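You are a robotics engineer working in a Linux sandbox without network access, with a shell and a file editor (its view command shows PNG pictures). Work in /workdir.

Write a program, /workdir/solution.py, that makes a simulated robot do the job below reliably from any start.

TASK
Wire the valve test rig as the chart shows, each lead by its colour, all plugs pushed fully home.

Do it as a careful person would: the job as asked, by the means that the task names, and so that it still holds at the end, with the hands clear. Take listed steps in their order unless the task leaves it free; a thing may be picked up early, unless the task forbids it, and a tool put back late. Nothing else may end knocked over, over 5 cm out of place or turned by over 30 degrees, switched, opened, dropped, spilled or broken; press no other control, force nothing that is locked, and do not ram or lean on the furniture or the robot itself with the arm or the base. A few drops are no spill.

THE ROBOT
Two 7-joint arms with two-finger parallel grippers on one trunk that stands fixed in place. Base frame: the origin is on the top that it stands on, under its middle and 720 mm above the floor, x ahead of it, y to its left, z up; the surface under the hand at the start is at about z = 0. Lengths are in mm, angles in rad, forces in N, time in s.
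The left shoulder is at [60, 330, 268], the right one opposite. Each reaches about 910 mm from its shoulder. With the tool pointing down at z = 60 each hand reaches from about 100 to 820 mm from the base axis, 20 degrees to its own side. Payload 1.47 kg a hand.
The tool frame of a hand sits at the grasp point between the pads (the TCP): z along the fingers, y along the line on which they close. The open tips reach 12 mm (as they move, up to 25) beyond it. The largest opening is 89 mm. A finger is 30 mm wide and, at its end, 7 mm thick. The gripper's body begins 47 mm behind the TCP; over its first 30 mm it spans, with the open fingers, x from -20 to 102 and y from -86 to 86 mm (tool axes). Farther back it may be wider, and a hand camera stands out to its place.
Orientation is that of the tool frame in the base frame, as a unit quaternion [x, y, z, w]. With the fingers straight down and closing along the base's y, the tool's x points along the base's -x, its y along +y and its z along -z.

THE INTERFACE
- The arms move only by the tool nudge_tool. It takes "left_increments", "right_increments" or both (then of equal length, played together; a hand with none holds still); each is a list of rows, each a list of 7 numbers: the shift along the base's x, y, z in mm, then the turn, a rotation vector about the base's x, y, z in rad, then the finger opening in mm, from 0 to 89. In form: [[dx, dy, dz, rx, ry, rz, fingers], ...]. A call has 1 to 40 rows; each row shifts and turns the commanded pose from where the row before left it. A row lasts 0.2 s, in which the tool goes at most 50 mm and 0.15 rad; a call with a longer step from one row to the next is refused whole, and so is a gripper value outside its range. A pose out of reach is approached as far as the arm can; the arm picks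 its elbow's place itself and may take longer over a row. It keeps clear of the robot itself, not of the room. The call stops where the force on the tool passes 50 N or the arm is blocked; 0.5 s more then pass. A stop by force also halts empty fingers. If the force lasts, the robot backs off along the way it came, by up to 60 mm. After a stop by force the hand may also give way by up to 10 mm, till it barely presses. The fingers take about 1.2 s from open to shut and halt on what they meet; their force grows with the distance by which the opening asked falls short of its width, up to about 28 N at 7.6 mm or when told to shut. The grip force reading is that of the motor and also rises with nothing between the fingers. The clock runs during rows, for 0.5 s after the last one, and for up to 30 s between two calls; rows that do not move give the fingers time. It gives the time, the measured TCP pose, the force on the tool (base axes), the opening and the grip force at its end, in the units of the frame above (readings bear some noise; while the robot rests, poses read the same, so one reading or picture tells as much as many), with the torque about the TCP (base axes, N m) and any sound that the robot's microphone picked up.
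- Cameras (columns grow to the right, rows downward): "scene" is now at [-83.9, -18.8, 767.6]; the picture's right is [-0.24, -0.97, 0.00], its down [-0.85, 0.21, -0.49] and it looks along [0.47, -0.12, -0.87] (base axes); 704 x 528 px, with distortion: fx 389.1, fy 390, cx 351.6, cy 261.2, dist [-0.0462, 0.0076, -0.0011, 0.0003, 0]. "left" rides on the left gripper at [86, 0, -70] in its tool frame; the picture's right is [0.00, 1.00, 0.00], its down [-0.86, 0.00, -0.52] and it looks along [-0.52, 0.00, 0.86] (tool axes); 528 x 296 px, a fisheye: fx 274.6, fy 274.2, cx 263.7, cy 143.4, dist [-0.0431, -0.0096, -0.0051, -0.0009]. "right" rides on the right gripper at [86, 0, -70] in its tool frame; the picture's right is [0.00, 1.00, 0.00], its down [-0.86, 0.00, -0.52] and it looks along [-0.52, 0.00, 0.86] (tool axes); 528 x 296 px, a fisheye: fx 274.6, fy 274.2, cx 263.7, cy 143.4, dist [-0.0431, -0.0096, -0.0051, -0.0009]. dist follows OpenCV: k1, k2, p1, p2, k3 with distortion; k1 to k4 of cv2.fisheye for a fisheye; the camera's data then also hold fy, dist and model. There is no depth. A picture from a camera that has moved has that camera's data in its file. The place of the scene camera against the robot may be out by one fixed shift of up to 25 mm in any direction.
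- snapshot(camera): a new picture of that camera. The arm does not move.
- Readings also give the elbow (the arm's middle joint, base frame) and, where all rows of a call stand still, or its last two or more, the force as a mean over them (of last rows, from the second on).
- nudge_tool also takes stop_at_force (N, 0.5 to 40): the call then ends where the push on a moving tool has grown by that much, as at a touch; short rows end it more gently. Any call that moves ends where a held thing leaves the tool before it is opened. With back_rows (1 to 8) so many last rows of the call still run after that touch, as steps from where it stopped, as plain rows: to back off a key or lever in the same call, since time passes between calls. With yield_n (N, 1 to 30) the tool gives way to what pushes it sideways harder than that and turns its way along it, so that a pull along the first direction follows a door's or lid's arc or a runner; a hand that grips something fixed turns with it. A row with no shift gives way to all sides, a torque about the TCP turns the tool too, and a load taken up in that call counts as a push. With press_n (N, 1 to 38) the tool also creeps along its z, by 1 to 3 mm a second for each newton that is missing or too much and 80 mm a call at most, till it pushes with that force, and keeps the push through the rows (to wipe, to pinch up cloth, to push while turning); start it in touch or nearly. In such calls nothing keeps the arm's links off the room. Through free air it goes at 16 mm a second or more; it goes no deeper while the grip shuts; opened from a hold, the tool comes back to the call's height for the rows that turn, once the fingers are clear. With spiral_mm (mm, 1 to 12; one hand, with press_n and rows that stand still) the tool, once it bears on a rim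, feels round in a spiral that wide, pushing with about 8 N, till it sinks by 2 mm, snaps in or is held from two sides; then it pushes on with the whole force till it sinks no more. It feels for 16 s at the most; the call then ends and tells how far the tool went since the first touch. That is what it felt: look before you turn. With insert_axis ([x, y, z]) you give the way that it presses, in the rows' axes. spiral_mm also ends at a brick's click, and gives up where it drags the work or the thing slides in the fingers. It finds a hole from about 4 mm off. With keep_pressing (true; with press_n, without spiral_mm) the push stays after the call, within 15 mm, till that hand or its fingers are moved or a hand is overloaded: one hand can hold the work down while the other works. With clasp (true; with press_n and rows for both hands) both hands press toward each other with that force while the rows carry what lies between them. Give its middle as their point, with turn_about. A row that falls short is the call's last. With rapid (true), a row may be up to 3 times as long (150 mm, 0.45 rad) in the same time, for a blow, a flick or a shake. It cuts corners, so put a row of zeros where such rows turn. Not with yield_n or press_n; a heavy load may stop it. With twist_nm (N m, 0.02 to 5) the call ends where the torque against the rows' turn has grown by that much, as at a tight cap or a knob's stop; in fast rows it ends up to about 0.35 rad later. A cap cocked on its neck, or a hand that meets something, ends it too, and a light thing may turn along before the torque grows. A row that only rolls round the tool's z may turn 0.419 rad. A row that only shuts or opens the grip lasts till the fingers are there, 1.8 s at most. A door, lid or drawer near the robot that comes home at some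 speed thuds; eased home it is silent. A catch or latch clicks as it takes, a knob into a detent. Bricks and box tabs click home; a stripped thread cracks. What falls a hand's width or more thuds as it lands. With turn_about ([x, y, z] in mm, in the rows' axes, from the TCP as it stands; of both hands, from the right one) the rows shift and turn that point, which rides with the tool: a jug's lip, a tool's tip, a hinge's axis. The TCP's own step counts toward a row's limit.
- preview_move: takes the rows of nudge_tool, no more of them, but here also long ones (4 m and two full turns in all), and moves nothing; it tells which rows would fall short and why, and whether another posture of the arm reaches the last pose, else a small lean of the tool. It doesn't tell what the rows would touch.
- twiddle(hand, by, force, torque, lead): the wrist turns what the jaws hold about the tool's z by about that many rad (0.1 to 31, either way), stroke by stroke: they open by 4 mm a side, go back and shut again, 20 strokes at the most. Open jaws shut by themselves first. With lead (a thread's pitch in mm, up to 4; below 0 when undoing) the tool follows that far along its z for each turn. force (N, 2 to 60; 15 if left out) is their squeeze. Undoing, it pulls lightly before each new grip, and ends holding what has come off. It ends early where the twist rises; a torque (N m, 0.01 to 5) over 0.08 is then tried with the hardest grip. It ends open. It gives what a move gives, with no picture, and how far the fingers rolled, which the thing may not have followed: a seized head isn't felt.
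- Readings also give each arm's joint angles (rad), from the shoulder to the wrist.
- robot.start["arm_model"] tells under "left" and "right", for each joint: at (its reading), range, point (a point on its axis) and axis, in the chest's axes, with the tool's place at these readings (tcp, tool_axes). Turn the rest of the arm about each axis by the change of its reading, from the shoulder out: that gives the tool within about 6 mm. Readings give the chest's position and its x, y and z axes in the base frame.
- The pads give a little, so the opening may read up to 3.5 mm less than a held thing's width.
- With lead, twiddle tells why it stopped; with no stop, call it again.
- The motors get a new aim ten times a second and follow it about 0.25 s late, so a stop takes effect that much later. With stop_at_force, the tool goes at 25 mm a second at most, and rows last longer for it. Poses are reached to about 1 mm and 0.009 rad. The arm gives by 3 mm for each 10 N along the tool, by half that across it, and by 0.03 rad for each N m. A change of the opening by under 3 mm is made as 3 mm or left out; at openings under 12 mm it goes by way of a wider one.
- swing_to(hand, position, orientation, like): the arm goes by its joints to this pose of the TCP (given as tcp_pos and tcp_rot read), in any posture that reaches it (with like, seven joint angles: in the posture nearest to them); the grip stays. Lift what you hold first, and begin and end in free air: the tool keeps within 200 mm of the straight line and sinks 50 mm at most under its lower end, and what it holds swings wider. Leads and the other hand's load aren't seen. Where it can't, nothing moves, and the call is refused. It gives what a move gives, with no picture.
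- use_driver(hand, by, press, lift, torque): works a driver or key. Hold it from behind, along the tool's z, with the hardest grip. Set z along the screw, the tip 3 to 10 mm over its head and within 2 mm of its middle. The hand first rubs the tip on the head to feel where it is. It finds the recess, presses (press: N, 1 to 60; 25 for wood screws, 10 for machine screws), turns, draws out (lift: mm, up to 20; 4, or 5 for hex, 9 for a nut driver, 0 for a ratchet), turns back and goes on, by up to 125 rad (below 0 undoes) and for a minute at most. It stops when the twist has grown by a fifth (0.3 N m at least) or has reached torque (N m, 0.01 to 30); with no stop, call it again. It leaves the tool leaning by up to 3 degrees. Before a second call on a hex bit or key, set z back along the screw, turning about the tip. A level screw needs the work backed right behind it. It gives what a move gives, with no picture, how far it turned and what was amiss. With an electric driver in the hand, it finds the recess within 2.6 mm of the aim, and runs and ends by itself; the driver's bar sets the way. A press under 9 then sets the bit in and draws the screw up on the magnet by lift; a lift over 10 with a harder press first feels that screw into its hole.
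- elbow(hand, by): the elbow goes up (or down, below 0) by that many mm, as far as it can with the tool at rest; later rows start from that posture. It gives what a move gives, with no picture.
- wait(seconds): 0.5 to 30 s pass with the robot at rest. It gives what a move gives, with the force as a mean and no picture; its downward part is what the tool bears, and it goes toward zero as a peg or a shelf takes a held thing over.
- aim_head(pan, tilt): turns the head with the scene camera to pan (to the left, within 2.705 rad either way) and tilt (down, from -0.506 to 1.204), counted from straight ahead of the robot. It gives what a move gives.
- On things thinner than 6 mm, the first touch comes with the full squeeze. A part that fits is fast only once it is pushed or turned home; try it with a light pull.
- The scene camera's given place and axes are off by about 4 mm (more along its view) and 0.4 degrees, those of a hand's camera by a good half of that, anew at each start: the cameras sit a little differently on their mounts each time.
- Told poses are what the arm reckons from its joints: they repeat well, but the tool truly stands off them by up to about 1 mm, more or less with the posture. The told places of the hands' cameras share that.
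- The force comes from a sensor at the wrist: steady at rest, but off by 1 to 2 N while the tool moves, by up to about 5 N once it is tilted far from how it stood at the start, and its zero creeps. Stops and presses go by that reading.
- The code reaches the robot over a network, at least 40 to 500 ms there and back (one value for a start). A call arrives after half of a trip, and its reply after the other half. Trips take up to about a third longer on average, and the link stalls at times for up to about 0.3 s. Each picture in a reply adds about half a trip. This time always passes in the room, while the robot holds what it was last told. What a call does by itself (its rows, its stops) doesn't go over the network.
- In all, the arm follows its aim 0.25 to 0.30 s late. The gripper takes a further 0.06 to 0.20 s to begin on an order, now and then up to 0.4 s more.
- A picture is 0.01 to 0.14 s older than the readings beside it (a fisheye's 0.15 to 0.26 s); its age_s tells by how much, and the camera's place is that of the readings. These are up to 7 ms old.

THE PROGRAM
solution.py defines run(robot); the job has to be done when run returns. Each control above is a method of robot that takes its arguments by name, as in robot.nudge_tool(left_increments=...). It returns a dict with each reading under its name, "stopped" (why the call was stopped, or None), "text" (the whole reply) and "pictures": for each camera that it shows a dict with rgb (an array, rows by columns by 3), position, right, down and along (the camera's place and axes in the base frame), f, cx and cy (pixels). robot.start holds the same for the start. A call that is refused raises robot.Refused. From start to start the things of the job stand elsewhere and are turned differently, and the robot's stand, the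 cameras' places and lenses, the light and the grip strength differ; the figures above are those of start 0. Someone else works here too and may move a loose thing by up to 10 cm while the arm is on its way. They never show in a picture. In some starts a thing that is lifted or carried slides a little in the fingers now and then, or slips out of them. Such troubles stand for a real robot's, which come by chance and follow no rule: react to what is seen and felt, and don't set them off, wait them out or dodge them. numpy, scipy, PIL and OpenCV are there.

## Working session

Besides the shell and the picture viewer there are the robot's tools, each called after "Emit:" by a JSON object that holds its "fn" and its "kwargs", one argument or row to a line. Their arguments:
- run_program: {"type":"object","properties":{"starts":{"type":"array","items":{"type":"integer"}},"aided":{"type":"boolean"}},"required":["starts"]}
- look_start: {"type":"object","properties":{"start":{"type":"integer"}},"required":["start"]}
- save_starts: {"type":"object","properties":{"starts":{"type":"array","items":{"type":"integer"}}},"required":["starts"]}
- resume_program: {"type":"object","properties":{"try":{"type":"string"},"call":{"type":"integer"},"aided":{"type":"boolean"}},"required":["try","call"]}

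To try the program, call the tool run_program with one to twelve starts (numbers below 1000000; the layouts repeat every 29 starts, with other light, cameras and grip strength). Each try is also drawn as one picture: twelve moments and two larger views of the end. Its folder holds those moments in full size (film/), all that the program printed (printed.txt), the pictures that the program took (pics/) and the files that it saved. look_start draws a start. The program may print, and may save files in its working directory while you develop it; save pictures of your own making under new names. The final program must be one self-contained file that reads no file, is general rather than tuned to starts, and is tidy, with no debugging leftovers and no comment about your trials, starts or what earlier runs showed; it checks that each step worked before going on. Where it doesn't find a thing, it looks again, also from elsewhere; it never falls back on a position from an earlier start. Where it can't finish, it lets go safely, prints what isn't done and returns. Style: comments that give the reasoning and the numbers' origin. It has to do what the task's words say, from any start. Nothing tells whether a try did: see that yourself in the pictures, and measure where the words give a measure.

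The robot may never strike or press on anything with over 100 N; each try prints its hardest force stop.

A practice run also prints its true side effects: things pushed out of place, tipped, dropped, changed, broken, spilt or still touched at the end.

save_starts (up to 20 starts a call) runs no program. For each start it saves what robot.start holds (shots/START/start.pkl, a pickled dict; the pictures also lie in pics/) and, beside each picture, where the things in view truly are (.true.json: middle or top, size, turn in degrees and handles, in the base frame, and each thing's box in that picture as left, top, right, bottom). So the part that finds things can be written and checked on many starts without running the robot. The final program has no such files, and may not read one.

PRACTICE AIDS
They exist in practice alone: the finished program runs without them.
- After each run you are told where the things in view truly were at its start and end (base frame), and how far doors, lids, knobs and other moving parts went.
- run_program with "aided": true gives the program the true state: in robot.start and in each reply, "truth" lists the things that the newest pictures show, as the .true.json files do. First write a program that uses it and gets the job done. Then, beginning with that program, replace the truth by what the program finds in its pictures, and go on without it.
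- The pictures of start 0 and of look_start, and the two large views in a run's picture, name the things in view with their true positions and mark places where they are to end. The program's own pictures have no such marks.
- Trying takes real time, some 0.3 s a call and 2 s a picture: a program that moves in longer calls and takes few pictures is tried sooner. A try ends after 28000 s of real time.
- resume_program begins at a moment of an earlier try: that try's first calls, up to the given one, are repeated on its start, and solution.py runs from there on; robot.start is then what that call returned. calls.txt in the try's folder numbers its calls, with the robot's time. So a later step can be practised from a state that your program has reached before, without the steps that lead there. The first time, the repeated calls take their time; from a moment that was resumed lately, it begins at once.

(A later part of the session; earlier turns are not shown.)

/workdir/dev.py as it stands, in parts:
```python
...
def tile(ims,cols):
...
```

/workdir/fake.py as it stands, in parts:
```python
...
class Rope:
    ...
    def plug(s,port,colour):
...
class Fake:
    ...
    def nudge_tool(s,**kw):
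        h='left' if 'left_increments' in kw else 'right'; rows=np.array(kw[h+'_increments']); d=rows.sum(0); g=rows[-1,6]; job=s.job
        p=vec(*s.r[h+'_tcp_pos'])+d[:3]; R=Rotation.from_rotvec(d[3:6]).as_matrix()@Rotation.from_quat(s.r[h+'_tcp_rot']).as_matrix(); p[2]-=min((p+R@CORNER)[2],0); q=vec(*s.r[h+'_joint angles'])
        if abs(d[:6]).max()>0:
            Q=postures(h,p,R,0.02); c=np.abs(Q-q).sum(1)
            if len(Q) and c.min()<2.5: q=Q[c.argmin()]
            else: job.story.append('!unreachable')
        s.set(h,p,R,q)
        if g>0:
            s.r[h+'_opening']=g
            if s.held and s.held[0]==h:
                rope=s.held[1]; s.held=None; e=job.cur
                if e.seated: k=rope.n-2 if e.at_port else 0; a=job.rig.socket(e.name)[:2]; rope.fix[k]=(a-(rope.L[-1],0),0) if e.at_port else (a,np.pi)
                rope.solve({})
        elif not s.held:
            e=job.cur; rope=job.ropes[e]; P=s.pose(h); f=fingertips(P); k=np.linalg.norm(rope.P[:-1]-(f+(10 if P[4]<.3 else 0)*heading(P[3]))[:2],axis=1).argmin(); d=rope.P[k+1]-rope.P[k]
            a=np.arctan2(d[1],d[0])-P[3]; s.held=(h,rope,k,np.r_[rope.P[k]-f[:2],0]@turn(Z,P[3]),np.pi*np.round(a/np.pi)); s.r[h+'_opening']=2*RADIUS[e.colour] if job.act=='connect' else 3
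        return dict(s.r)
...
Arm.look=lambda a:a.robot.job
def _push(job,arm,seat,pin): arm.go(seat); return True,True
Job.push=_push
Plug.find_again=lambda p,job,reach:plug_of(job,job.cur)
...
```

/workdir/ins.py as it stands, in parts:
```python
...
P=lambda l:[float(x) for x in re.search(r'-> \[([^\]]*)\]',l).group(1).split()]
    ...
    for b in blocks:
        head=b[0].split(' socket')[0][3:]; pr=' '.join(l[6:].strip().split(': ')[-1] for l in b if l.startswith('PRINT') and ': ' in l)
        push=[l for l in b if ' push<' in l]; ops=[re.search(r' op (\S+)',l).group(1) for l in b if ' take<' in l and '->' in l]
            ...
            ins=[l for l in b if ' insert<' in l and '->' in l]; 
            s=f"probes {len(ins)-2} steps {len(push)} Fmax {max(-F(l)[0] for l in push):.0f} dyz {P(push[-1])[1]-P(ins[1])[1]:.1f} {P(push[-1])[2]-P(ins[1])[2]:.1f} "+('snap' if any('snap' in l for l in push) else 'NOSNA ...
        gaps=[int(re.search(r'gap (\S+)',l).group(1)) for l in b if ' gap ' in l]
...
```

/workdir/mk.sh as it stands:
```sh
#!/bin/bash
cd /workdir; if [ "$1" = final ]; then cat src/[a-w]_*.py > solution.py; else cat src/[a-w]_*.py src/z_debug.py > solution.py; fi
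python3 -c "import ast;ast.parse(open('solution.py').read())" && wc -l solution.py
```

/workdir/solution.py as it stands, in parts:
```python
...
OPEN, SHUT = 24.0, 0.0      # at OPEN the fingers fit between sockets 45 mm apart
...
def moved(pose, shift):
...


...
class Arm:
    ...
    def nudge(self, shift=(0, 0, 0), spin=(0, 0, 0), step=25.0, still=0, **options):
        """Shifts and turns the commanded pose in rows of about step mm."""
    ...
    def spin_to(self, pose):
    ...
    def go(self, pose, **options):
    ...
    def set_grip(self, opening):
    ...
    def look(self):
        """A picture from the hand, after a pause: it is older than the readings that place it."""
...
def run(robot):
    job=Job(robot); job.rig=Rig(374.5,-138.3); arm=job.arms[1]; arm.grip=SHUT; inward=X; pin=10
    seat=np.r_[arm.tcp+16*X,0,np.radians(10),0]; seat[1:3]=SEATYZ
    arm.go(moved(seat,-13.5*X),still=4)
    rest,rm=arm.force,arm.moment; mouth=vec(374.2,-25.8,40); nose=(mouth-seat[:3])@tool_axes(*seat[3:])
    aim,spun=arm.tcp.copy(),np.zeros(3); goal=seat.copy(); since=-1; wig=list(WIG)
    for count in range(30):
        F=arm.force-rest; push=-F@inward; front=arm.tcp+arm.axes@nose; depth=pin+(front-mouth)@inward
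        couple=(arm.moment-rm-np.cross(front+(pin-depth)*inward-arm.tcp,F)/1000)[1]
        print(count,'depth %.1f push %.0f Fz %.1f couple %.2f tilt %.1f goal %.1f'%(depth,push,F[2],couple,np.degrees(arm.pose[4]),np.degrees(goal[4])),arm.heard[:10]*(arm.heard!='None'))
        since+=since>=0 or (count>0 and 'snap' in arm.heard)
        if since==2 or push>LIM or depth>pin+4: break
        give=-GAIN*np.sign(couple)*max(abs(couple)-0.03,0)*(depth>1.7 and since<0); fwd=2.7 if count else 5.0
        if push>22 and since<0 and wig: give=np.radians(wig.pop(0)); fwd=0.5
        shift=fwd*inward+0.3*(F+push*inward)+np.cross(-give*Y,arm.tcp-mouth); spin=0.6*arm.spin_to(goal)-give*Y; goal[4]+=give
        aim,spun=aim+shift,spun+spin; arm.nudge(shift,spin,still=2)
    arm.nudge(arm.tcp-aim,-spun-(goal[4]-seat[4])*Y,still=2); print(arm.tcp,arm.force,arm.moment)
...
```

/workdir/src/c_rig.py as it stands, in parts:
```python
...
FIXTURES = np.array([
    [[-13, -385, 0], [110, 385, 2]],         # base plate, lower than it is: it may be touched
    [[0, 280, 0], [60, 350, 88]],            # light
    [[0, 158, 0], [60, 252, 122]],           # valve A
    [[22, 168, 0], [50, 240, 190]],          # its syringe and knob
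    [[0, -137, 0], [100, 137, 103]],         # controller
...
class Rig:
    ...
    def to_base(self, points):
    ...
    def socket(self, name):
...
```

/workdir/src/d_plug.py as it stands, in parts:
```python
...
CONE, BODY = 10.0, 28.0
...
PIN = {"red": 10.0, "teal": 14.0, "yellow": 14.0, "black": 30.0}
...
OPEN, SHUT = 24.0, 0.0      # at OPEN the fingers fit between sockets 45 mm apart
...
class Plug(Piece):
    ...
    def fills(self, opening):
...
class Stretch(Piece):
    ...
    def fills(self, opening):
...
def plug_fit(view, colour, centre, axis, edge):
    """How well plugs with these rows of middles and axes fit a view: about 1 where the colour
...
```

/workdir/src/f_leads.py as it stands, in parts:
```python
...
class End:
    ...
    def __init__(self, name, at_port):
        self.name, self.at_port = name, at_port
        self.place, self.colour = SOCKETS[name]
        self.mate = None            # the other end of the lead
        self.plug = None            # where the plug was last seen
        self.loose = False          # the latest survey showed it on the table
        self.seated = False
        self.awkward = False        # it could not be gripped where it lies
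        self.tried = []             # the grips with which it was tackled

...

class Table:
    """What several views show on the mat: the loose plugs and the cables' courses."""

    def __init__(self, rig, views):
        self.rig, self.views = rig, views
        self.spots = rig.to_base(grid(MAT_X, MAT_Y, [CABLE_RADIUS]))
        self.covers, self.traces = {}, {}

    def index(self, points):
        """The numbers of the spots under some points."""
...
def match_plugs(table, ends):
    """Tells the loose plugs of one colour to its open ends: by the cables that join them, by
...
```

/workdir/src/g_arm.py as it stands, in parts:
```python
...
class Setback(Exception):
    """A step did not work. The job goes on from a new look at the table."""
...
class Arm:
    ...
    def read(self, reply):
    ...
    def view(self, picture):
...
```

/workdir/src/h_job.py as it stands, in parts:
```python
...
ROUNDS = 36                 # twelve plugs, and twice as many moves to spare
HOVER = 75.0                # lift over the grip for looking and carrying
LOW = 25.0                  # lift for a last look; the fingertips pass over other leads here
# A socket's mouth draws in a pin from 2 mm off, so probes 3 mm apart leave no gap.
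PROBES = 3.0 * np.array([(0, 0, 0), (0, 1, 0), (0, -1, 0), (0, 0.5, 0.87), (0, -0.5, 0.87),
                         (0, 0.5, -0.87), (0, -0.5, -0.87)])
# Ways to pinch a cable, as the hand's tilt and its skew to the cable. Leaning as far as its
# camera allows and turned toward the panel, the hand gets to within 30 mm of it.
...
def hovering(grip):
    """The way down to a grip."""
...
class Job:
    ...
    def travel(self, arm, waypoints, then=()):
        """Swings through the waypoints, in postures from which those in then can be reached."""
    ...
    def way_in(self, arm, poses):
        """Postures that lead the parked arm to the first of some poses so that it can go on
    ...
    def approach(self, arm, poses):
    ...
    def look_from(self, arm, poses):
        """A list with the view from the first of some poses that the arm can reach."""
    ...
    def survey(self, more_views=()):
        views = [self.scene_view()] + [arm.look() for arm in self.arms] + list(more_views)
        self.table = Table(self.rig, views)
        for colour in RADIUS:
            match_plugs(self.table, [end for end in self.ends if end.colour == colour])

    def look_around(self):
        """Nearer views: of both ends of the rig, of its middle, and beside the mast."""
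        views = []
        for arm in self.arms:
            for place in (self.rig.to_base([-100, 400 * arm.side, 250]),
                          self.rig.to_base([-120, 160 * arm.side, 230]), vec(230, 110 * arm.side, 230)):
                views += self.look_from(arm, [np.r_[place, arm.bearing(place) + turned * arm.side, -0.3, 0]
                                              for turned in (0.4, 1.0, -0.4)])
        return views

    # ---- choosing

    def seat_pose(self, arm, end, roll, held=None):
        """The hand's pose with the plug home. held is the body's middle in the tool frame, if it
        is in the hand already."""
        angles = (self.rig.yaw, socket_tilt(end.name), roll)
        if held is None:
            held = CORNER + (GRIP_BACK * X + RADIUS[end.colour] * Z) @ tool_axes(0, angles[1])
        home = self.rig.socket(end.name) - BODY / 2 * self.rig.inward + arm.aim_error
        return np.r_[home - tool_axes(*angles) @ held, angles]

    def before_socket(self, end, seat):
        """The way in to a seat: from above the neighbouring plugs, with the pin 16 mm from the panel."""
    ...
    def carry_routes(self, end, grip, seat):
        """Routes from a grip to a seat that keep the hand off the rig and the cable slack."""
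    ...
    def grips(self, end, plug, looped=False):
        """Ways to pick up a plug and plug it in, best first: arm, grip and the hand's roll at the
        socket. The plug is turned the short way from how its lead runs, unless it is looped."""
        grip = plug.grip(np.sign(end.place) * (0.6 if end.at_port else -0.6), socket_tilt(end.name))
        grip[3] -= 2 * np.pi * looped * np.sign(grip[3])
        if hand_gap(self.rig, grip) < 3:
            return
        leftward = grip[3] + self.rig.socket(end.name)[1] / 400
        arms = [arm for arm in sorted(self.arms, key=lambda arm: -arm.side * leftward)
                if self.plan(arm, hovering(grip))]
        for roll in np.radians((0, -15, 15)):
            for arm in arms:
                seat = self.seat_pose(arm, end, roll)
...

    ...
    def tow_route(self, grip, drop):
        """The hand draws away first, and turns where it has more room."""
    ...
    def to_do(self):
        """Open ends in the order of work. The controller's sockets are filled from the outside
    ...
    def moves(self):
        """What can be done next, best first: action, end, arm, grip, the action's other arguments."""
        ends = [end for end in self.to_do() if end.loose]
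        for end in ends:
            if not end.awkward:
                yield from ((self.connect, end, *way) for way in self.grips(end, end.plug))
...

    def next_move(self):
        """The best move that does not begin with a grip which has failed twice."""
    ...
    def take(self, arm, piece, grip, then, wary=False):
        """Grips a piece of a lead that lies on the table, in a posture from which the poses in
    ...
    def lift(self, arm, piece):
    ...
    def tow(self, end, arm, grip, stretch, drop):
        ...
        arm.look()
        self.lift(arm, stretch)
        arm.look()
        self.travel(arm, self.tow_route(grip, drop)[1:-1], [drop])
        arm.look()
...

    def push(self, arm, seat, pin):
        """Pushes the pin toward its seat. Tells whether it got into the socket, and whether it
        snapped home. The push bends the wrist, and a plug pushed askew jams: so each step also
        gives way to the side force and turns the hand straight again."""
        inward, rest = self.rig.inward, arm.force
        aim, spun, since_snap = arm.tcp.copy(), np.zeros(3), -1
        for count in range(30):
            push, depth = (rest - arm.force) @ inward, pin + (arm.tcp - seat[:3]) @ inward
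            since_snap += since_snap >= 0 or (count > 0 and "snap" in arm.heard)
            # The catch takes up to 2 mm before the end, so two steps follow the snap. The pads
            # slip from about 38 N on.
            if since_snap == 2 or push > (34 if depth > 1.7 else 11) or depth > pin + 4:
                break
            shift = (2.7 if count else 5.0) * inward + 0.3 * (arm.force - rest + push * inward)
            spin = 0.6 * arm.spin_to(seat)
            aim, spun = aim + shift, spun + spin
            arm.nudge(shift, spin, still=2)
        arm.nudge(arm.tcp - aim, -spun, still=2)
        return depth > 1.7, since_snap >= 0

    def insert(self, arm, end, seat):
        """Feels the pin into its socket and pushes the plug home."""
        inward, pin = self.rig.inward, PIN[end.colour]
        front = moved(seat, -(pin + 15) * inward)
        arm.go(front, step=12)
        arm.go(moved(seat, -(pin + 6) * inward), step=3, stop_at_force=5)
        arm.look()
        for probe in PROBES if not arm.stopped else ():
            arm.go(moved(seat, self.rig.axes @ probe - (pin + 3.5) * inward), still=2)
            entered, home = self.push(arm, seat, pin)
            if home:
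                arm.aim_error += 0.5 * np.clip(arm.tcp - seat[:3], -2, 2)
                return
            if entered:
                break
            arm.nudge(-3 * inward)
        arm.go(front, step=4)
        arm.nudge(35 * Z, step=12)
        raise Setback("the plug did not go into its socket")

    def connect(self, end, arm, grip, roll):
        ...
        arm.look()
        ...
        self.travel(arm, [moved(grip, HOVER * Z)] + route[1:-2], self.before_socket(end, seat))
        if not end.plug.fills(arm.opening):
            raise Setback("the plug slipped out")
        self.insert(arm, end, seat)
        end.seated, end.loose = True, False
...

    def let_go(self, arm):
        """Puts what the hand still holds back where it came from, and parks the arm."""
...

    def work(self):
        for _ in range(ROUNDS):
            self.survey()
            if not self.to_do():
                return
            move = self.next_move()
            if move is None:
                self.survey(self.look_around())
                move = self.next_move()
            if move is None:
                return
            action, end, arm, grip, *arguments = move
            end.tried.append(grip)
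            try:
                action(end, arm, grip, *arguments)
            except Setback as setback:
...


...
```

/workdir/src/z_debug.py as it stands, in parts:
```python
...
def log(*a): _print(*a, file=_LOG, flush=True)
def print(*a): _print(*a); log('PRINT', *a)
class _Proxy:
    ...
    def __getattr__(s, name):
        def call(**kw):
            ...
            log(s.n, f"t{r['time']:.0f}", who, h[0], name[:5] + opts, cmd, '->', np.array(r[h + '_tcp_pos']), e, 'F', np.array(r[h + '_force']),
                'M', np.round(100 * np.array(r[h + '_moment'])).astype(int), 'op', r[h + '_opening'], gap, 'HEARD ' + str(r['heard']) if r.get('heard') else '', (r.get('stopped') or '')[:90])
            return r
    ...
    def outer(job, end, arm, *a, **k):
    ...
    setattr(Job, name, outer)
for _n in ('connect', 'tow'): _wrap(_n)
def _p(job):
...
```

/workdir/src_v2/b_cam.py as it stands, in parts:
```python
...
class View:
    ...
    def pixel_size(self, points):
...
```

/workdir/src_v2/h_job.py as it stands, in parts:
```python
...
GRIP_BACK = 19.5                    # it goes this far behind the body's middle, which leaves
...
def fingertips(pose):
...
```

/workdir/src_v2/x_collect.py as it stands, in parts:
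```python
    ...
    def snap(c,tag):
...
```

Emit:
{"fn": "resume_program", "kwargs": {
  "try": "020_start16",
  "call": 157
}}

```text
start 16: the program ran to its end; ended at 245 s after 15 calls; force stops 0; side effects: rig heat a lead a is still touched; picture: runs/022_start16/film.png
truly, at the start (base frame, mm): black lead middle [252.0, -381.0, 3.0]; black plug middle [268.0, -193.0, 8.0], turned 5.0 degrees; black plug middle [234.0, -568.0, 8.0], turned 37.0 degrees; black lead middle [147.0, 1.0, 3.0]; black plug middle [121.0, -185.0, 8.0], turned 156.0 degrees; black plug middle [172.0, 188.0, 8.0], turned 164.0 degrees; red lead middle [342.0, 92.0, 3.0]; red plug middle [343.0, -86.0, 7.0], turned 175.0 degrees; red plug middle [337.0, 271.0, 7.0], turned 166.0 degrees; red lead middle [174.0, -351.0, 3.0]; red plug middle [210.0, -177.0, 7.0], turned 43.0 degrees; red plug middle [136.0, -525.0, 7.0], turned 29.0 degrees; teal lead middle [289.0, 167.0, 3.0]; teal plug middle [280.0, -13.0, 7.0], turned 15.0 degrees; teal plug middle [296.0, 347.0, 7.0], turned 172.0 degrees; yellow lead middle [324.0, -300.0, 3.0]
truly, at the end (base frame, mm): black lead middle [252.0, -381.0, 3.0]; black plug middle [268.0, -193.0, 8.0], turned 5.0 degrees; black lead middle [146.0, 1.0, 3.0]; black plug middle [121.0, -185.0, 8.0], turned 52.0 degrees; black plug middle [166.0, 189.0, 8.0], turned 170.0 degrees; red lead middle [208.0, 30.0, 20.0]; red plug middle [358.0, -25.0, 42.0], turned 44.0 degrees; red plug middle [178.0, 160.0, 7.0], turned -34.0 degrees; red lead middle [174.0, -351.0, 3.0]; red plug middle [210.0, -177.0, 7.0], turned 43.0 degrees; red plug middle [136.0, -525.0, 7.0], turned 29.0 degrees; teal lead middle [275.0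, 167.0, 10.0]; teal plug middle [247.0, -13.0, 7.0], turned 173.0 degrees; teal plug middle [289.0, 348.0, 8.0], turned -4.0 degrees; yellow lead middle [324.0, -300.0, 3.0]; yellow plug middle [307.0, -120.0, 7.0], turned 15.0 degrees
0 depth -4.0 push 0 Fz 0.0 couple 0.00 tilt 9.8 goal 10.0 
1 depth 1.7 push -0 Fz 0.1 couple 0.03 tilt 10.2 goal 10.0 
2 depth 2.3 push 4 Fz 2.2 couple 0.07 tilt 10.0 goal 10.0 
3 depth 2.8 push 7 Fz 2.3 couple 0.05 tilt 9.9 goal 10.0 
4 depth 4.7 push 11 Fz 4.8 couple 0.01 tilt 9.8 goal 10.0 
5 depth 4.7 push 14 Fz 4.4 couple -0.01 tilt 9.5 goal 10.0 
6 depth 4.8 push 19 Fz 3.8 couple -0.02 tilt 9.6 goal 10.0 
7 depth 4.9 push 24 Fz 4.7 couple -0.01 tilt 9.4 goal 10.0 
8 depth 5.1 push 22 Fz -0.3 couple 0.04 tilt 11.7 goal 12.0 
9 depth 5.5 push 26 Fz 2.3 couple -0.03 tilt 11.7 goal 12.0 
10 depth 6.4 push 26 Fz 0.5 couple -0.05 tilt 13.8 goal 14.0 
11 depth 9.9 push 20 Fz -3.2 couple -0.02 tilt 16.2 goal 16.0 snap
12 depth 10.0 push 27 Fz 2.0 couple -0.05 tilt 16.2 goal 16.0 
13 depth 10.4 push 30 Fz 2.6 couple -0.13 tilt 16.2 goal 16.0 
[349.7 -25.5  59.3] [-1.5  0.3 -0.7] [ 0.01 -0.2  -0.01]
```

```bash
cd /workdir && cat > old/x_exp6.py <<'EOF'
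    out=np.r_[arm.tcp,seat[3:]]; arm.set_grip(OPEN); arm.nudge(-32*X,step=8); v=arm.look(); print('back',arm.tcp,arm.force)
    arm.go(np.r_[arm.tcp[0],seat[1:]],still=1); arm.set_grip(9.5); arm.look(); print('shut',arm.opening,arm.force)
    rest=arm.force; aim=arm.tcp.copy(); spun=np.zeros(3)
    for count in range(25):
        F=arm.force-rest; push=-F@inward
        print(count,'x %.1f push %.0f Fy %.1f Fz %.1f op %.1f'%(arm.tcp[0]-seat[0],push,F[1],F[2],arm.opening),arm.heard[:10]*(arm.heard!='None'))
        if push>40: break
        shift=2.7*inward+0.3*(F+push*inward); spin=0.6*arm.spin_to(seat); aim,spun=aim+shift,spun+spin; arm.nudge(shift,spin,still=2)
    arm.nudge(arm.tcp-aim-2*X,-spun,still=2); arm.set_grip(OPEN); arm.look(); arm.go(moved(seat,25*Z),step=8); arm.look()
EOF
./mk.sh final; cat old/x_exp5.py old/x_exp6.py >> solution.py; echo "SEATYZ=(-25.6,60.8);WIG=[];GAIN=0.0;LIM=25" >> solution.py
```

```text
1406 solution.py
```

Emit:
{"fn": "resume_program", "kwargs": {
  "try": "020_start16",
  "call": 157
}}

```text
start 16: the program ran to its end; ended at 271 s after 36 calls; force stops 0; side effects: none; picture: runs/023_start16/film.png
truly, at the start (base frame, mm): black lead middle [252.0, -381.0, 3.0]; black plug middle [268.0, -193.0, 8.0], turned 5.0 degrees; black plug middle [234.0, -568.0, 8.0], turned 37.0 degrees; black lead middle [147.0, 1.0, 3.0]; black plug middle [121.0, -185.0, 8.0], turned 156.0 degrees; black plug middle [172.0, 188.0, 8.0], turned 164.0 degrees; red lead middle [342.0, 92.0, 3.0]; red plug middle [343.0, -86.0, 7.0], turned 175.0 degrees; red plug middle [337.0, 271.0, 7.0], turned 166.0 degrees; red lead middle [174.0, -351.0, 3.0]; red plug middle [210.0, -177.0, 7.0], turned 43.0 degrees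; red plug middle [136.0, -525.0, 7.0], turned 29.0 degrees; teal lead middle [289.0, 167.0, 3.0]; teal plug middle [280.0, -13.0, 7.0], turned 15.0 degrees; teal plug middle [296.0, 347.0, 7.0], turned 172.0 degrees; yellow lead middle [324.0, -300.0, 3.0]
truly, at the end (base frame, mm): black lead middle [252.0, -381.0, 3.0]; black plug middle [268.0, -193.0, 8.0], turned 5.0 degrees; black lead middle [146.0, 1.0, 3.0]; black plug middle [121.0, -185.0, 8.0], turned 38.0 degrees; black plug middle [166.0, 189.0, 8.0], turned 169.0 degrees; red lead middle [206.0, 29.0, 14.0]; red plug middle [354.0, -26.0, 38.0], turned 115.0 degrees; red plug middle [179.0, 159.0, 7.0], turned -43.0 degrees; red lead middle [174.0, -351.0, 3.0]; red plug middle [210.0, -177.0, 7.0], turned 43.0 degrees; red plug middle [136.0, -525.0, 7.0], turned 29.0 degrees; teal lead middle [275.0, 167.0, 10.0]; teal plug middle [247.0, -13.0, 7.0], turned 173.0 degrees; teal plug middle [289.0, 348.0, 8.0], turned -4.0 degrees; yellow lead middle [324.0, -300.0, 3.0]; yellow plug middle [307.0, -120.0, 7.0], turned 15.0 degrees
0 depth -4.0 push 0 Fz 0.0 couple 0.00 tilt 9.8 goal 10.0 
1 depth 1.7 push -0 Fz 0.1 couple 0.03 tilt 10.2 goal 10.0 
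2 depth 2.3 push 4 Fz 2.2 couple 0.07 tilt 10.0 goal 10.0 
3 depth 2.8 push 7 Fz 2.3 couple 0.05 tilt 9.9 goal 10.0 
4 depth 4.7 push 11 Fz 4.8 couple 0.01 tilt 9.8 goal 10.0 
5 depth 4.7 push 14 Fz 4.4 couple -0.01 tilt 9.5 goal 10.0 
6 depth 4.8 push 19 Fz 3.8 couple -0.02 tilt 9.6 goal 10.0 
7 depth 4.9 push 24 Fz 4.7 couple -0.01 tilt 9.4 goal 10.0 
8 depth 5.0 push 28 Fz 2.3 couple 0.00 tilt 9.3 goal 10.0 
[346.5 -25.7  62.6] [-1.6  0.7 -0.7] [ 0.03 -0.1   0.04]
back [315.3 -26.3  62.9] [ 0.  -0.1  0. ]
shut 9.6 [-0.2 -0.3  0.1]
0 x -36.0 push 0 Fy 0.0 Fz 0.0 op 9.6 
1 x -34.2 push 0 Fy 0.3 Fz 0.2 op 9.6 
2 x -31.1 push 3 Fy -0.1 Fz -0.1 op 9.6 
3 x -30.5 push 6 Fy -0.4 Fz 0.1 op 9.6 
4 x -30.2 push 12 Fy -0.7 Fz 1.3 op 9.6 
5 x -30.1 push 16 Fy -0.9 Fz 1.9 op 9.6 
6 x -29.8 push 21 Fy -0.8 Fz 2.1 op 9.6 
7 x -29.6 push 24 Fy -0.5 Fz 2.0 op 9.6 
8 x -29.5 push 29 Fy 0.0 Fz 1.2 op 9.6 
9 x -29.1 push 32 Fy -1.8 Fz 1.1 op 10.0 
10 x -28.8 push 38 Fy -2.1 Fz 2.4 op 10.0 
11 x -28.2 push 42 Fy -2.7 Fz 3.1 op 10.0
```

```bash
cd /workdir && sed -i 's|        shift=2.7\*inward+0.3\*(F+push\*inward); spin=0.6\*arm.spin_to(seat)|        shift=np.clip((24-push)*0.5,-2,2.7)*inward+0.3*F*Y+(push>15)*1.0*Z; spin=0.6*arm.spin_to(seat)|; s|print(count,.x %.1f push|print(count,"z %.1f"%arm.tcp[2],'"'"'x %.1f push|; s|if push>40: break|if push>40 or arm.tcp[2]>seat[2]+7 or "snap" in arm.heard: break|' old/x_exp6.py; ./mk.sh final; cat old/x_exp5.py old/x_exp6.py >> solution.py; echo "SEATYZ=(-25.6,60.8);WIG=[];GAIN=0.0;LIM=25" >> solution.py; sed -i "s/^        print(count,'depth/        0 and print(count,'depth/" solution.py
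```

```text
1406 solution.py
```

Emit:
{"fn": "resume_program", "kwargs": {
  "try": "020_start16",
  "call": 157
}}

```text
start 16: the program ran to its end; ended at 266 s after 33 calls; force stops 0; side effects: none; picture: runs/024_start16/film.png
truly, at the start (base frame, mm): black lead middle [252.0, -381.0, 3.0]; black plug middle [268.0, -193.0, 8.0], turned 5.0 degrees; black plug middle [234.0, -568.0, 8.0], turned 37.0 degrees; black lead middle [147.0, 1.0, 3.0]; black plug middle [121.0, -185.0, 8.0], turned 156.0 degrees; black plug middle [172.0, 188.0, 8.0], turned 164.0 degrees; red lead middle [342.0, 92.0, 3.0]; red plug middle [343.0, -86.0, 7.0], turned 175.0 degrees; red plug middle [337.0, 271.0, 7.0], turned 166.0 degrees; red lead middle [174.0, -351.0, 3.0]; red plug middle [210.0, -177.0, 7.0], turned 43.0 degrees; red plug middle [136.0, -525.0, 7.0], turned 29.0 degrees; teal lead middle [289.0, 167.0, 3.0]; teal plug middle [280.0, -13.0, 7.0], turned 15.0 degrees; teal plug middle [296.0, 347.0, 7.0], turned 172.0 degrees; yellow lead middle [324.0, -300.0, 3.0]
truly, at the end (base frame, mm): black lead middle [252.0, -381.0, 3.0]; black plug middle [268.0, -193.0, 8.0], turned 5.0 degrees; black lead middle [146.0, 1.0, 3.0]; black plug middle [121.0, -185.0, 8.0], turned 52.0 degrees; black plug middle [166.0, 189.0, 8.0], turned 170.0 degrees; red lead middle [209.0, 30.0, 16.0]; red plug middle [359.0, -26.0, 40.0], turned 98.0 degrees; red plug middle [178.0, 159.0, 7.0], turned -35.0 degrees; red lead middle [174.0, -351.0, 3.0]; red plug middle [210.0, -177.0, 7.0], turned 43.0 degrees; red plug middle [136.0, -525.0, 7.0], turned 29.0 degrees; teal lead middle [275.0, 167.0, 10.0]; teal plug middle [247.0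, -13.0, 7.0], turned 173.0 degrees; teal plug middle [289.0, 348.0, 8.0], turned -4.0 degrees; yellow lead middle [324.0, -300.0, 3.0]; yellow plug middle [307.0, -120.0, 7.0], turned 15.0 degrees
[346.5 -25.7  62.6] [-1.6  0.7 -0.7] [ 0.03 -0.1   0.04]
back [315.3 -26.3  62.9] [ 0.  -0.1  0. ]
shut 9.6 [-0.1 -0.3  0.1]
0 z 60.7 x -35.8 push 0 Fy 0.0 Fz 0.0 op 9.6 
1 z 60.7 x -34.0 push 0 Fy 0.2 Fz 0.1 op 9.6 
2 z 60.5 x -31.3 push 2 Fy -0.1 Fz -0.3 op 9.6 
3 z 59.8 x -30.9 push 6 Fy 0.1 Fz -0.2 op 9.6 
4 z 59.3 x -30.7 push 10 Fy -0.4 Fz 1.1 op 9.6 
5 z 58.4 x -30.4 push 16 Fy -0.5 Fz 1.0 op 9.6 
6 z 58.2 x -30.1 push 19 Fy 0.0 Fz 0.5 op 9.6 
7 z 58.4 x -29.2 push 23 Fy -0.7 Fz 1.2 op 9.6 
8 z 61.4 x -25.0 push 17 Fy 0.8 Fz 2.2 op 9.6 snap
```

```bash
cd /workdir && python3 - <<'EOF'
s=open('src/h_job.py').read()
a=s.index('    def push(self'); b=s.index('    def let_go(')
s=s[:a]+'''    def push(self, arm, seat, pin):
        """Pushes the held plug toward its seat. Tells how deep its pin got, and whether it
        snapped home. The push bends the wrist, and a plug pushed askew jams: so each step gives
        way to the side force and turns the hand straight again, and a plug that sticks is rocked
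        about the socket's mouth. Nose up comes first, since a lead that lay across something is
        gripped nose down."""
        inward, across, rest = self.rig.inward, self.rig.axes[:, 1], arm.force
        mouth = fingertips(seat) + (GRIP_BACK + BODY / 2) * inward + 7 * Z
        rocks = list(np.radians((2.5, 2.5, 2.5, -4, -3.5, -2.5, 2.5)))
        aim, spun, goal, since_snap, stuck = arm.tcp.copy(), np.zeros(3), seat.copy(), -1, False
        for count in range(40):
            push = (rest - arm.force) @ inward
            depth = pin + (fingertips(arm.pose) - fingertips(seat)) @ inward
            since_snap += since_snap >= 0 or (count > 0 and "snap" in arm.heard)
            # The catch takes up to 2 mm before the end, so two steps follow the snap. The pads
            # slip from about 35 N on.
            if since_snap == 2 or push > (34 if depth > 1.7 else 11) or depth > pin + 4:
                break
            stuck |= push > 27
            rock = rocks.pop(0) if stuck and rocks and since_snap < 0 else 0.0
            ahead = np.clip((27 - push) / 2, -1, 2.7) if rock else 2.7 if count else 5.0
            shift = (ahead * inward + 0.3 * (arm.force - rest + push * inward)
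                     + rock * np.cross(arm.tcp - mouth, across))
            spin = 0.6 * arm.spin_to(goal)
            aim, spun, goal[4] = aim + shift, spun + spin, goal[4] + rock
            arm.nudge(shift, spin - rock * across, still=2)
        arm.nudge(arm.tcp - aim, -spun, still=2)
        return depth, since_snap >= 0

    def shove(self, arm, seat):
        """Pushes a plug that hangs in its socket from behind, with the fingers astride its cone,
        where they cannot slip. Its tail droops, so they lift it until it runs straight. Tells
        how far from home they ended; below zero they met nothing."""
        inward, home = self.rig.inward, moved(seat, -SHOULDER * self.rig.inward)
        for force in (24, 40):
            arm.go(moved(home, -10 * inward), step=6, stop_at_force=8)
            arm.set_grip(ASTRIDE)
            rest, aim, spun = arm.force, arm.tcp.copy(), np.zeros(3)
            for _ in range(30):
                push, short = (rest - arm.force) @ inward, (home[:3] - arm.tcp) @ inward
                if short < -5 or short < 2.3 and push > 20 or arm.tcp[2] > seat[2] + 3.5:
                    break
                shift = np.clip((force - push) / 2, -2, 2.7) * inward + (push > force - 8) * Z
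                spin = 0.6 * arm.spin_to(seat)
                aim, spun = aim + shift, spun + spin
                arm.nudge(shift, spin, still=2)
            arm.nudge(arm.tcp - aim - 2 * inward, -spun)
            if short < 2.3:
                break
        arm.set_grip(OPEN)
        return short

    def insert(self, arm, end, seat):
        """Feels the pin into its socket, pushes the plug home and lets go. Otherwise the hand
        ends with the plug where it began."""
        inward, pin = self.rig.inward, PIN[end.colour]
        front = moved(seat, -(pin + 15) * inward)
        arm.go(front, step=12)
        arm.go(moved(seat, -(pin + 6) * inward), step=3, stop_at_force=5)
        arm.look()
        for probe in PROBES if not arm.stopped else ():
            arm.go(moved(seat, self.rig.axes @ probe - (pin + 3.5) * inward), still=2)
            depth, home = self.push(arm, seat, pin)
            if home:
                arm.aim_error += 0.5 * np.clip(fingertips(arm.pose) - fingertips(seat), -2, 2)
                arm.set_grip(OPEN)
                return
            if depth > max(pin - 7, 3.5):       # deep enough to hang there by itself
                arm.set_grip(OPEN)
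                short = self.shove(arm, self.seat_pose(arm, end, seat[5]))
                if abs(short) < 2.3:
                    return
                arm.go(moved(seat, -max(short, 0) * inward), step=6, stop_at_force=8)
                arm.set_grip(SHUT)
            if depth > 1.7:
                break
            arm.nudge(-3 * inward)
        arm.go(front, step=4)
        arm.nudge(35 * Z, step=12)
        raise Setback("the plug did not go into its socket")

    def mark(self, end, seated):
        end.seated, end.loose, end.doubtful, end.usual_fit = seated, False, False, None
        end.plug = Plug(end.colour, self.rig.socket(end.name) - BODY / 2 * self.rig.inward, self.rig.inward)
        self.rig.boxes = np.array([*FIXTURES, *(end.box for end in self.ends if end.seated)])

    def connect(self, end, arm, grip, roll):
        """Picks up a loose plug and plugs it in."""
        route = next(route for route in self.carry_routes(end, grip, self.seat_pose(arm, end, roll))
                     if self.way_in(arm, hovering(grip) + route))
        end.plug, grip = self.take(arm, end.plug, grip, route, wary=not end.awkward)
        seat = self.seat_pose(arm, end, roll, (end.plug.centre - arm.tcp) @ arm.axes * (1, 0, 1))
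        arm.look()
        self.lift(arm, end.plug)
        self.travel(arm, [moved(grip, HOVER * Z)] + route[1:-2], self.before_socket(end, seat))
        if not end.plug.fills(arm.opening):
            raise Setback("the plug slipped out")
        self.insert(arm, end, seat)
        self.mark(end, True)
        arm.nudge(LOW * Z, step=12)

    def press(self, end, arm, seat):
        """Feels whether a plug that looks amiss is home, and pushes it there."""
        end.doubtful = False
        behind = moved(seat, -(SHOULDER + 10) * self.rig.inward)
        self.approach(arm, [moved(behind, 35 * Z), behind, moved(seat, -SHOULDER * self.rig.inward)])
        arm.go(behind, step=5, stop_at_force=6)
        short = self.shove(arm, seat) if not arm.stopped else np.inf
        arm.nudge(35 * Z, step=12)
        if short >= 2.3:
            raise Setback("the plug does not go fully home")
        self.mark(end, short > -5)

'''+s[b:]
s=s.replace('''# A socket's mouth''','''ASTRIDE = 9.5               # an opening that passes a plug's cone but not its body
SHOULDER = 25.0             # this far back from their grip, the fingers' front meets the body's rear
# A socket's mouth''',1)
s=s.replace('''            match_plugs(self.table, [end for end in self.ends if end.colour == colour])
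''','''            match_plugs(self.table, [end for end in self.ends if end.colour == colour])
        for end in self.ends:
            if end.seated:      # from afar, only a plug that has gone altogether shows
                fit = seat_fit(self.rig, views[:3], end)[0]
                end.usual_fit = end.usual_fit or fit
                end.doubtful |= fit < min(0.6 * end.usual_fit, 0.28)

    def inspect(self):
        """Looks at the seated plugs from close by, a unit or half the controller at a time, and
        doubts those that are not seen flush with the panel."""
        for low, high in ((150, 350), (0, 150), (-150, 0), (-350, -150)):
            ends = [end for end in self.ends if end.seated and low < end.place < high]
            place = self.rig.to_base([-45, (low + high) / 2, 150])
            views = []
            for arm in sorted(self.arms, key=lambda arm: -arm.side * place[1]):
                if ends and not views:
                    views = self.look_from(arm, [np.r_[place, self.rig.yaw + turned, 0.3, 0]
                                                 for turned in (0, 0.4, -0.4)])
            for end in ends:
                fit, out = seat_fit(self.rig, views, end) if views else (0, 0)
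                log('INSPECT', self.robot.n, end.name, '%.2f %.1f' % (fit, out))
                end.doubtful = (fit < 0.3 or out > 3) and False
''',1)
s=s.replace('''        ends = [end for end in self.to_do() if end.loose]
        for end in ends:
            if not end.awkward:''','''        for end, roll, arm in product(self.ends, ROLLS, self.arms):
            seat = self.seat_pose(arm, end, roll)
            if end.doubtful and self.way_in(arm, self.before_socket(end, seat)):
                yield self.press, end, arm, seat
        ends = [end for end in self.to_do() if end.loose]
        for end in ends:
            if not end.awkward:''',1)
s=s.replace("for roll in np.radians((0, -15, 15)):","for roll in ROLLS:")
s=s.replace('''# Ways to pinch''','''ROLLS = np.radians((0, -15, 15))    # the plugs are round, so the hand may lean sideways
# Ways to pinch''',1)
s=s.replace('''            if not self.to_do():
                return
            move = self.next_move()
            if move is None:
                self.survey(self.look_around())
                move = self.next_move()
            if move is None:
                return
''','''            move = self.next_move()
            if move is None and self.to_do():
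                self.survey(self.look_around())
                move = self.next_move()
            if move is None and not inspected:
                self.inspect()
                move, inspected = self.next_move(), True
            if move is None:
                return
''',1)
s=s.replace("        for _ in range(ROUNDS):","        inspected = False\n        for _ in range(ROUNDS):",1)
s=s.replace("            end.tried.append(grip)\n","            end.tried.append(grip)\n            inspected &= action == self.press\n",1)
s=s.replace('''        arm.look()
        self.lift(arm, stretch)
        arm.look()
        self.travel(arm, self.tow_route(grip, drop)[1:-1], [drop])
        arm.look()
''','''        self.lift(arm, stretch)
        self.travel(arm, self.tow_route(grip, drop)[1:-1], [drop])
''',1)
s=s.replace('''stop_at_force=5)
        arm.look()
        for probe in PROBES if not arm.stopped else ():''','''stop_at_force=5)
        for probe in PROBES if not arm.stopped else ():''',1)
s=s.replace('''        if not end.plug.fills(arm.opening):
            raise Setback("the plug slipped out")
''','''        arm.look()
        if not end.plug.fills(arm.opening):
            raise Setback("the plug slipped out")
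''',1)
open('src/h_job.py','w').write(s)
s=open('src/f_leads.py').read()
s=s.replace('''        self.awkward = False''','''        self.doubtful = False       # it was seated, but does not look so
        self.usual_fit = None       # how well it showed in its socket at first
        self.awkward = False''',1)
s=s.replace('''class Table:''','''def seat_fit(rig, views, end):
    """How well some views show an end's plug in its socket, and how far it stands out."""
    out = np.arange(-4, 12.1, 0.5)
    centres = rig.socket(end.name) - np.outer(BODY / 2 + out, rig.inward)
    fits = np.mean([plug_fit(view, end.colour, centres, np.tile(rig.inward, (len(out), 1)),
                             np.clip(1.3 * view.pixel_size(centres[0]), 1.0, 2.3)) for view in views], 0)
    return fits.max(), out[fits.argmax()]


class Table:''',1)
open('src/f_leads.py','w').write(s)
s=open('src/z_debug.py').read()
s=s.replace("for _n in ('connect', 'tow')","for _n in ('connect', 'tow', 'press')")
s=s.replace("'op', r[h + '_opening'], gap,","'op', r[h + '_opening'], 'g', r[h + '_grasp_force'], gap,")
open('src/z_debug.py','w').write(s)
s=open('fake.py').read()
s=s.replace("return True,True","return pin,True").replace("Job.push=_push","Job.push=_push; Job.inspect=lambda j:None")
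s=s.replace("if e.seated: k=rope.n-2","if job.act=='connect' and s.r[h+'_tcp_pos'][2]>45: k=rope.n-2")
open('fake.py','w').write(s)
s=open('ins.py').read()
s=s.replace("probes {len(ins)-2}","probes {sum(' push<' in b[i+1] and ' push<' not in b[i] for i in range(len(b)-1))}").replace("P(ins[1])","P(ins[2])")
s=s.replace("+('snap' if any('snap' in l for l in push) else 'NOSNAP')","+('snap' if any('HEARD snap' in l for l in push) else 'NOSNAP')+' SHOVE'*any(' shove<' in l for l in b)+' g'+re.search(r' g (\\S+)',push[0]+' g ?').group(1)")
s=s.replace("l.startswith('PRINT') and ': ' in l","l.startswith('PRINT') and ': ' in l and 'Not plugged' not in l")
open('ins.py','w').write(s)
EOF
./mk.sh && python3 fake.py 9 16 | cut -c1-200
```

```text
1568 solution.py
9 [373 112] OK 17 c538 13s/3s tL:HA(-40,114,-96|b25 t0.6 s-0.9 d57) tL:T(-28,-60,90|b106 t0.6 s-0.5 d143) tL:L(-125,42,-93|b25 t0.1 s0.0 d25) tL:L(-137,35,-83|b25 t0.1 s0.0 d25) L:L+15 tL:VAH(-27,404,
16 [ 373 -138] OK 23 c541 9s/1s tL:HA(-30,51,-89|b25 t0.6 s0.7 d89) tL:T(-66,18,95|b25 t0.6 s0.3 d25) !no room for  tL:L(-93,125,-93|b61 t0.1 s0.0 d61) !no room for  tL:VAH(-36,381,80|b60 t0.1 s0.0 d5
```

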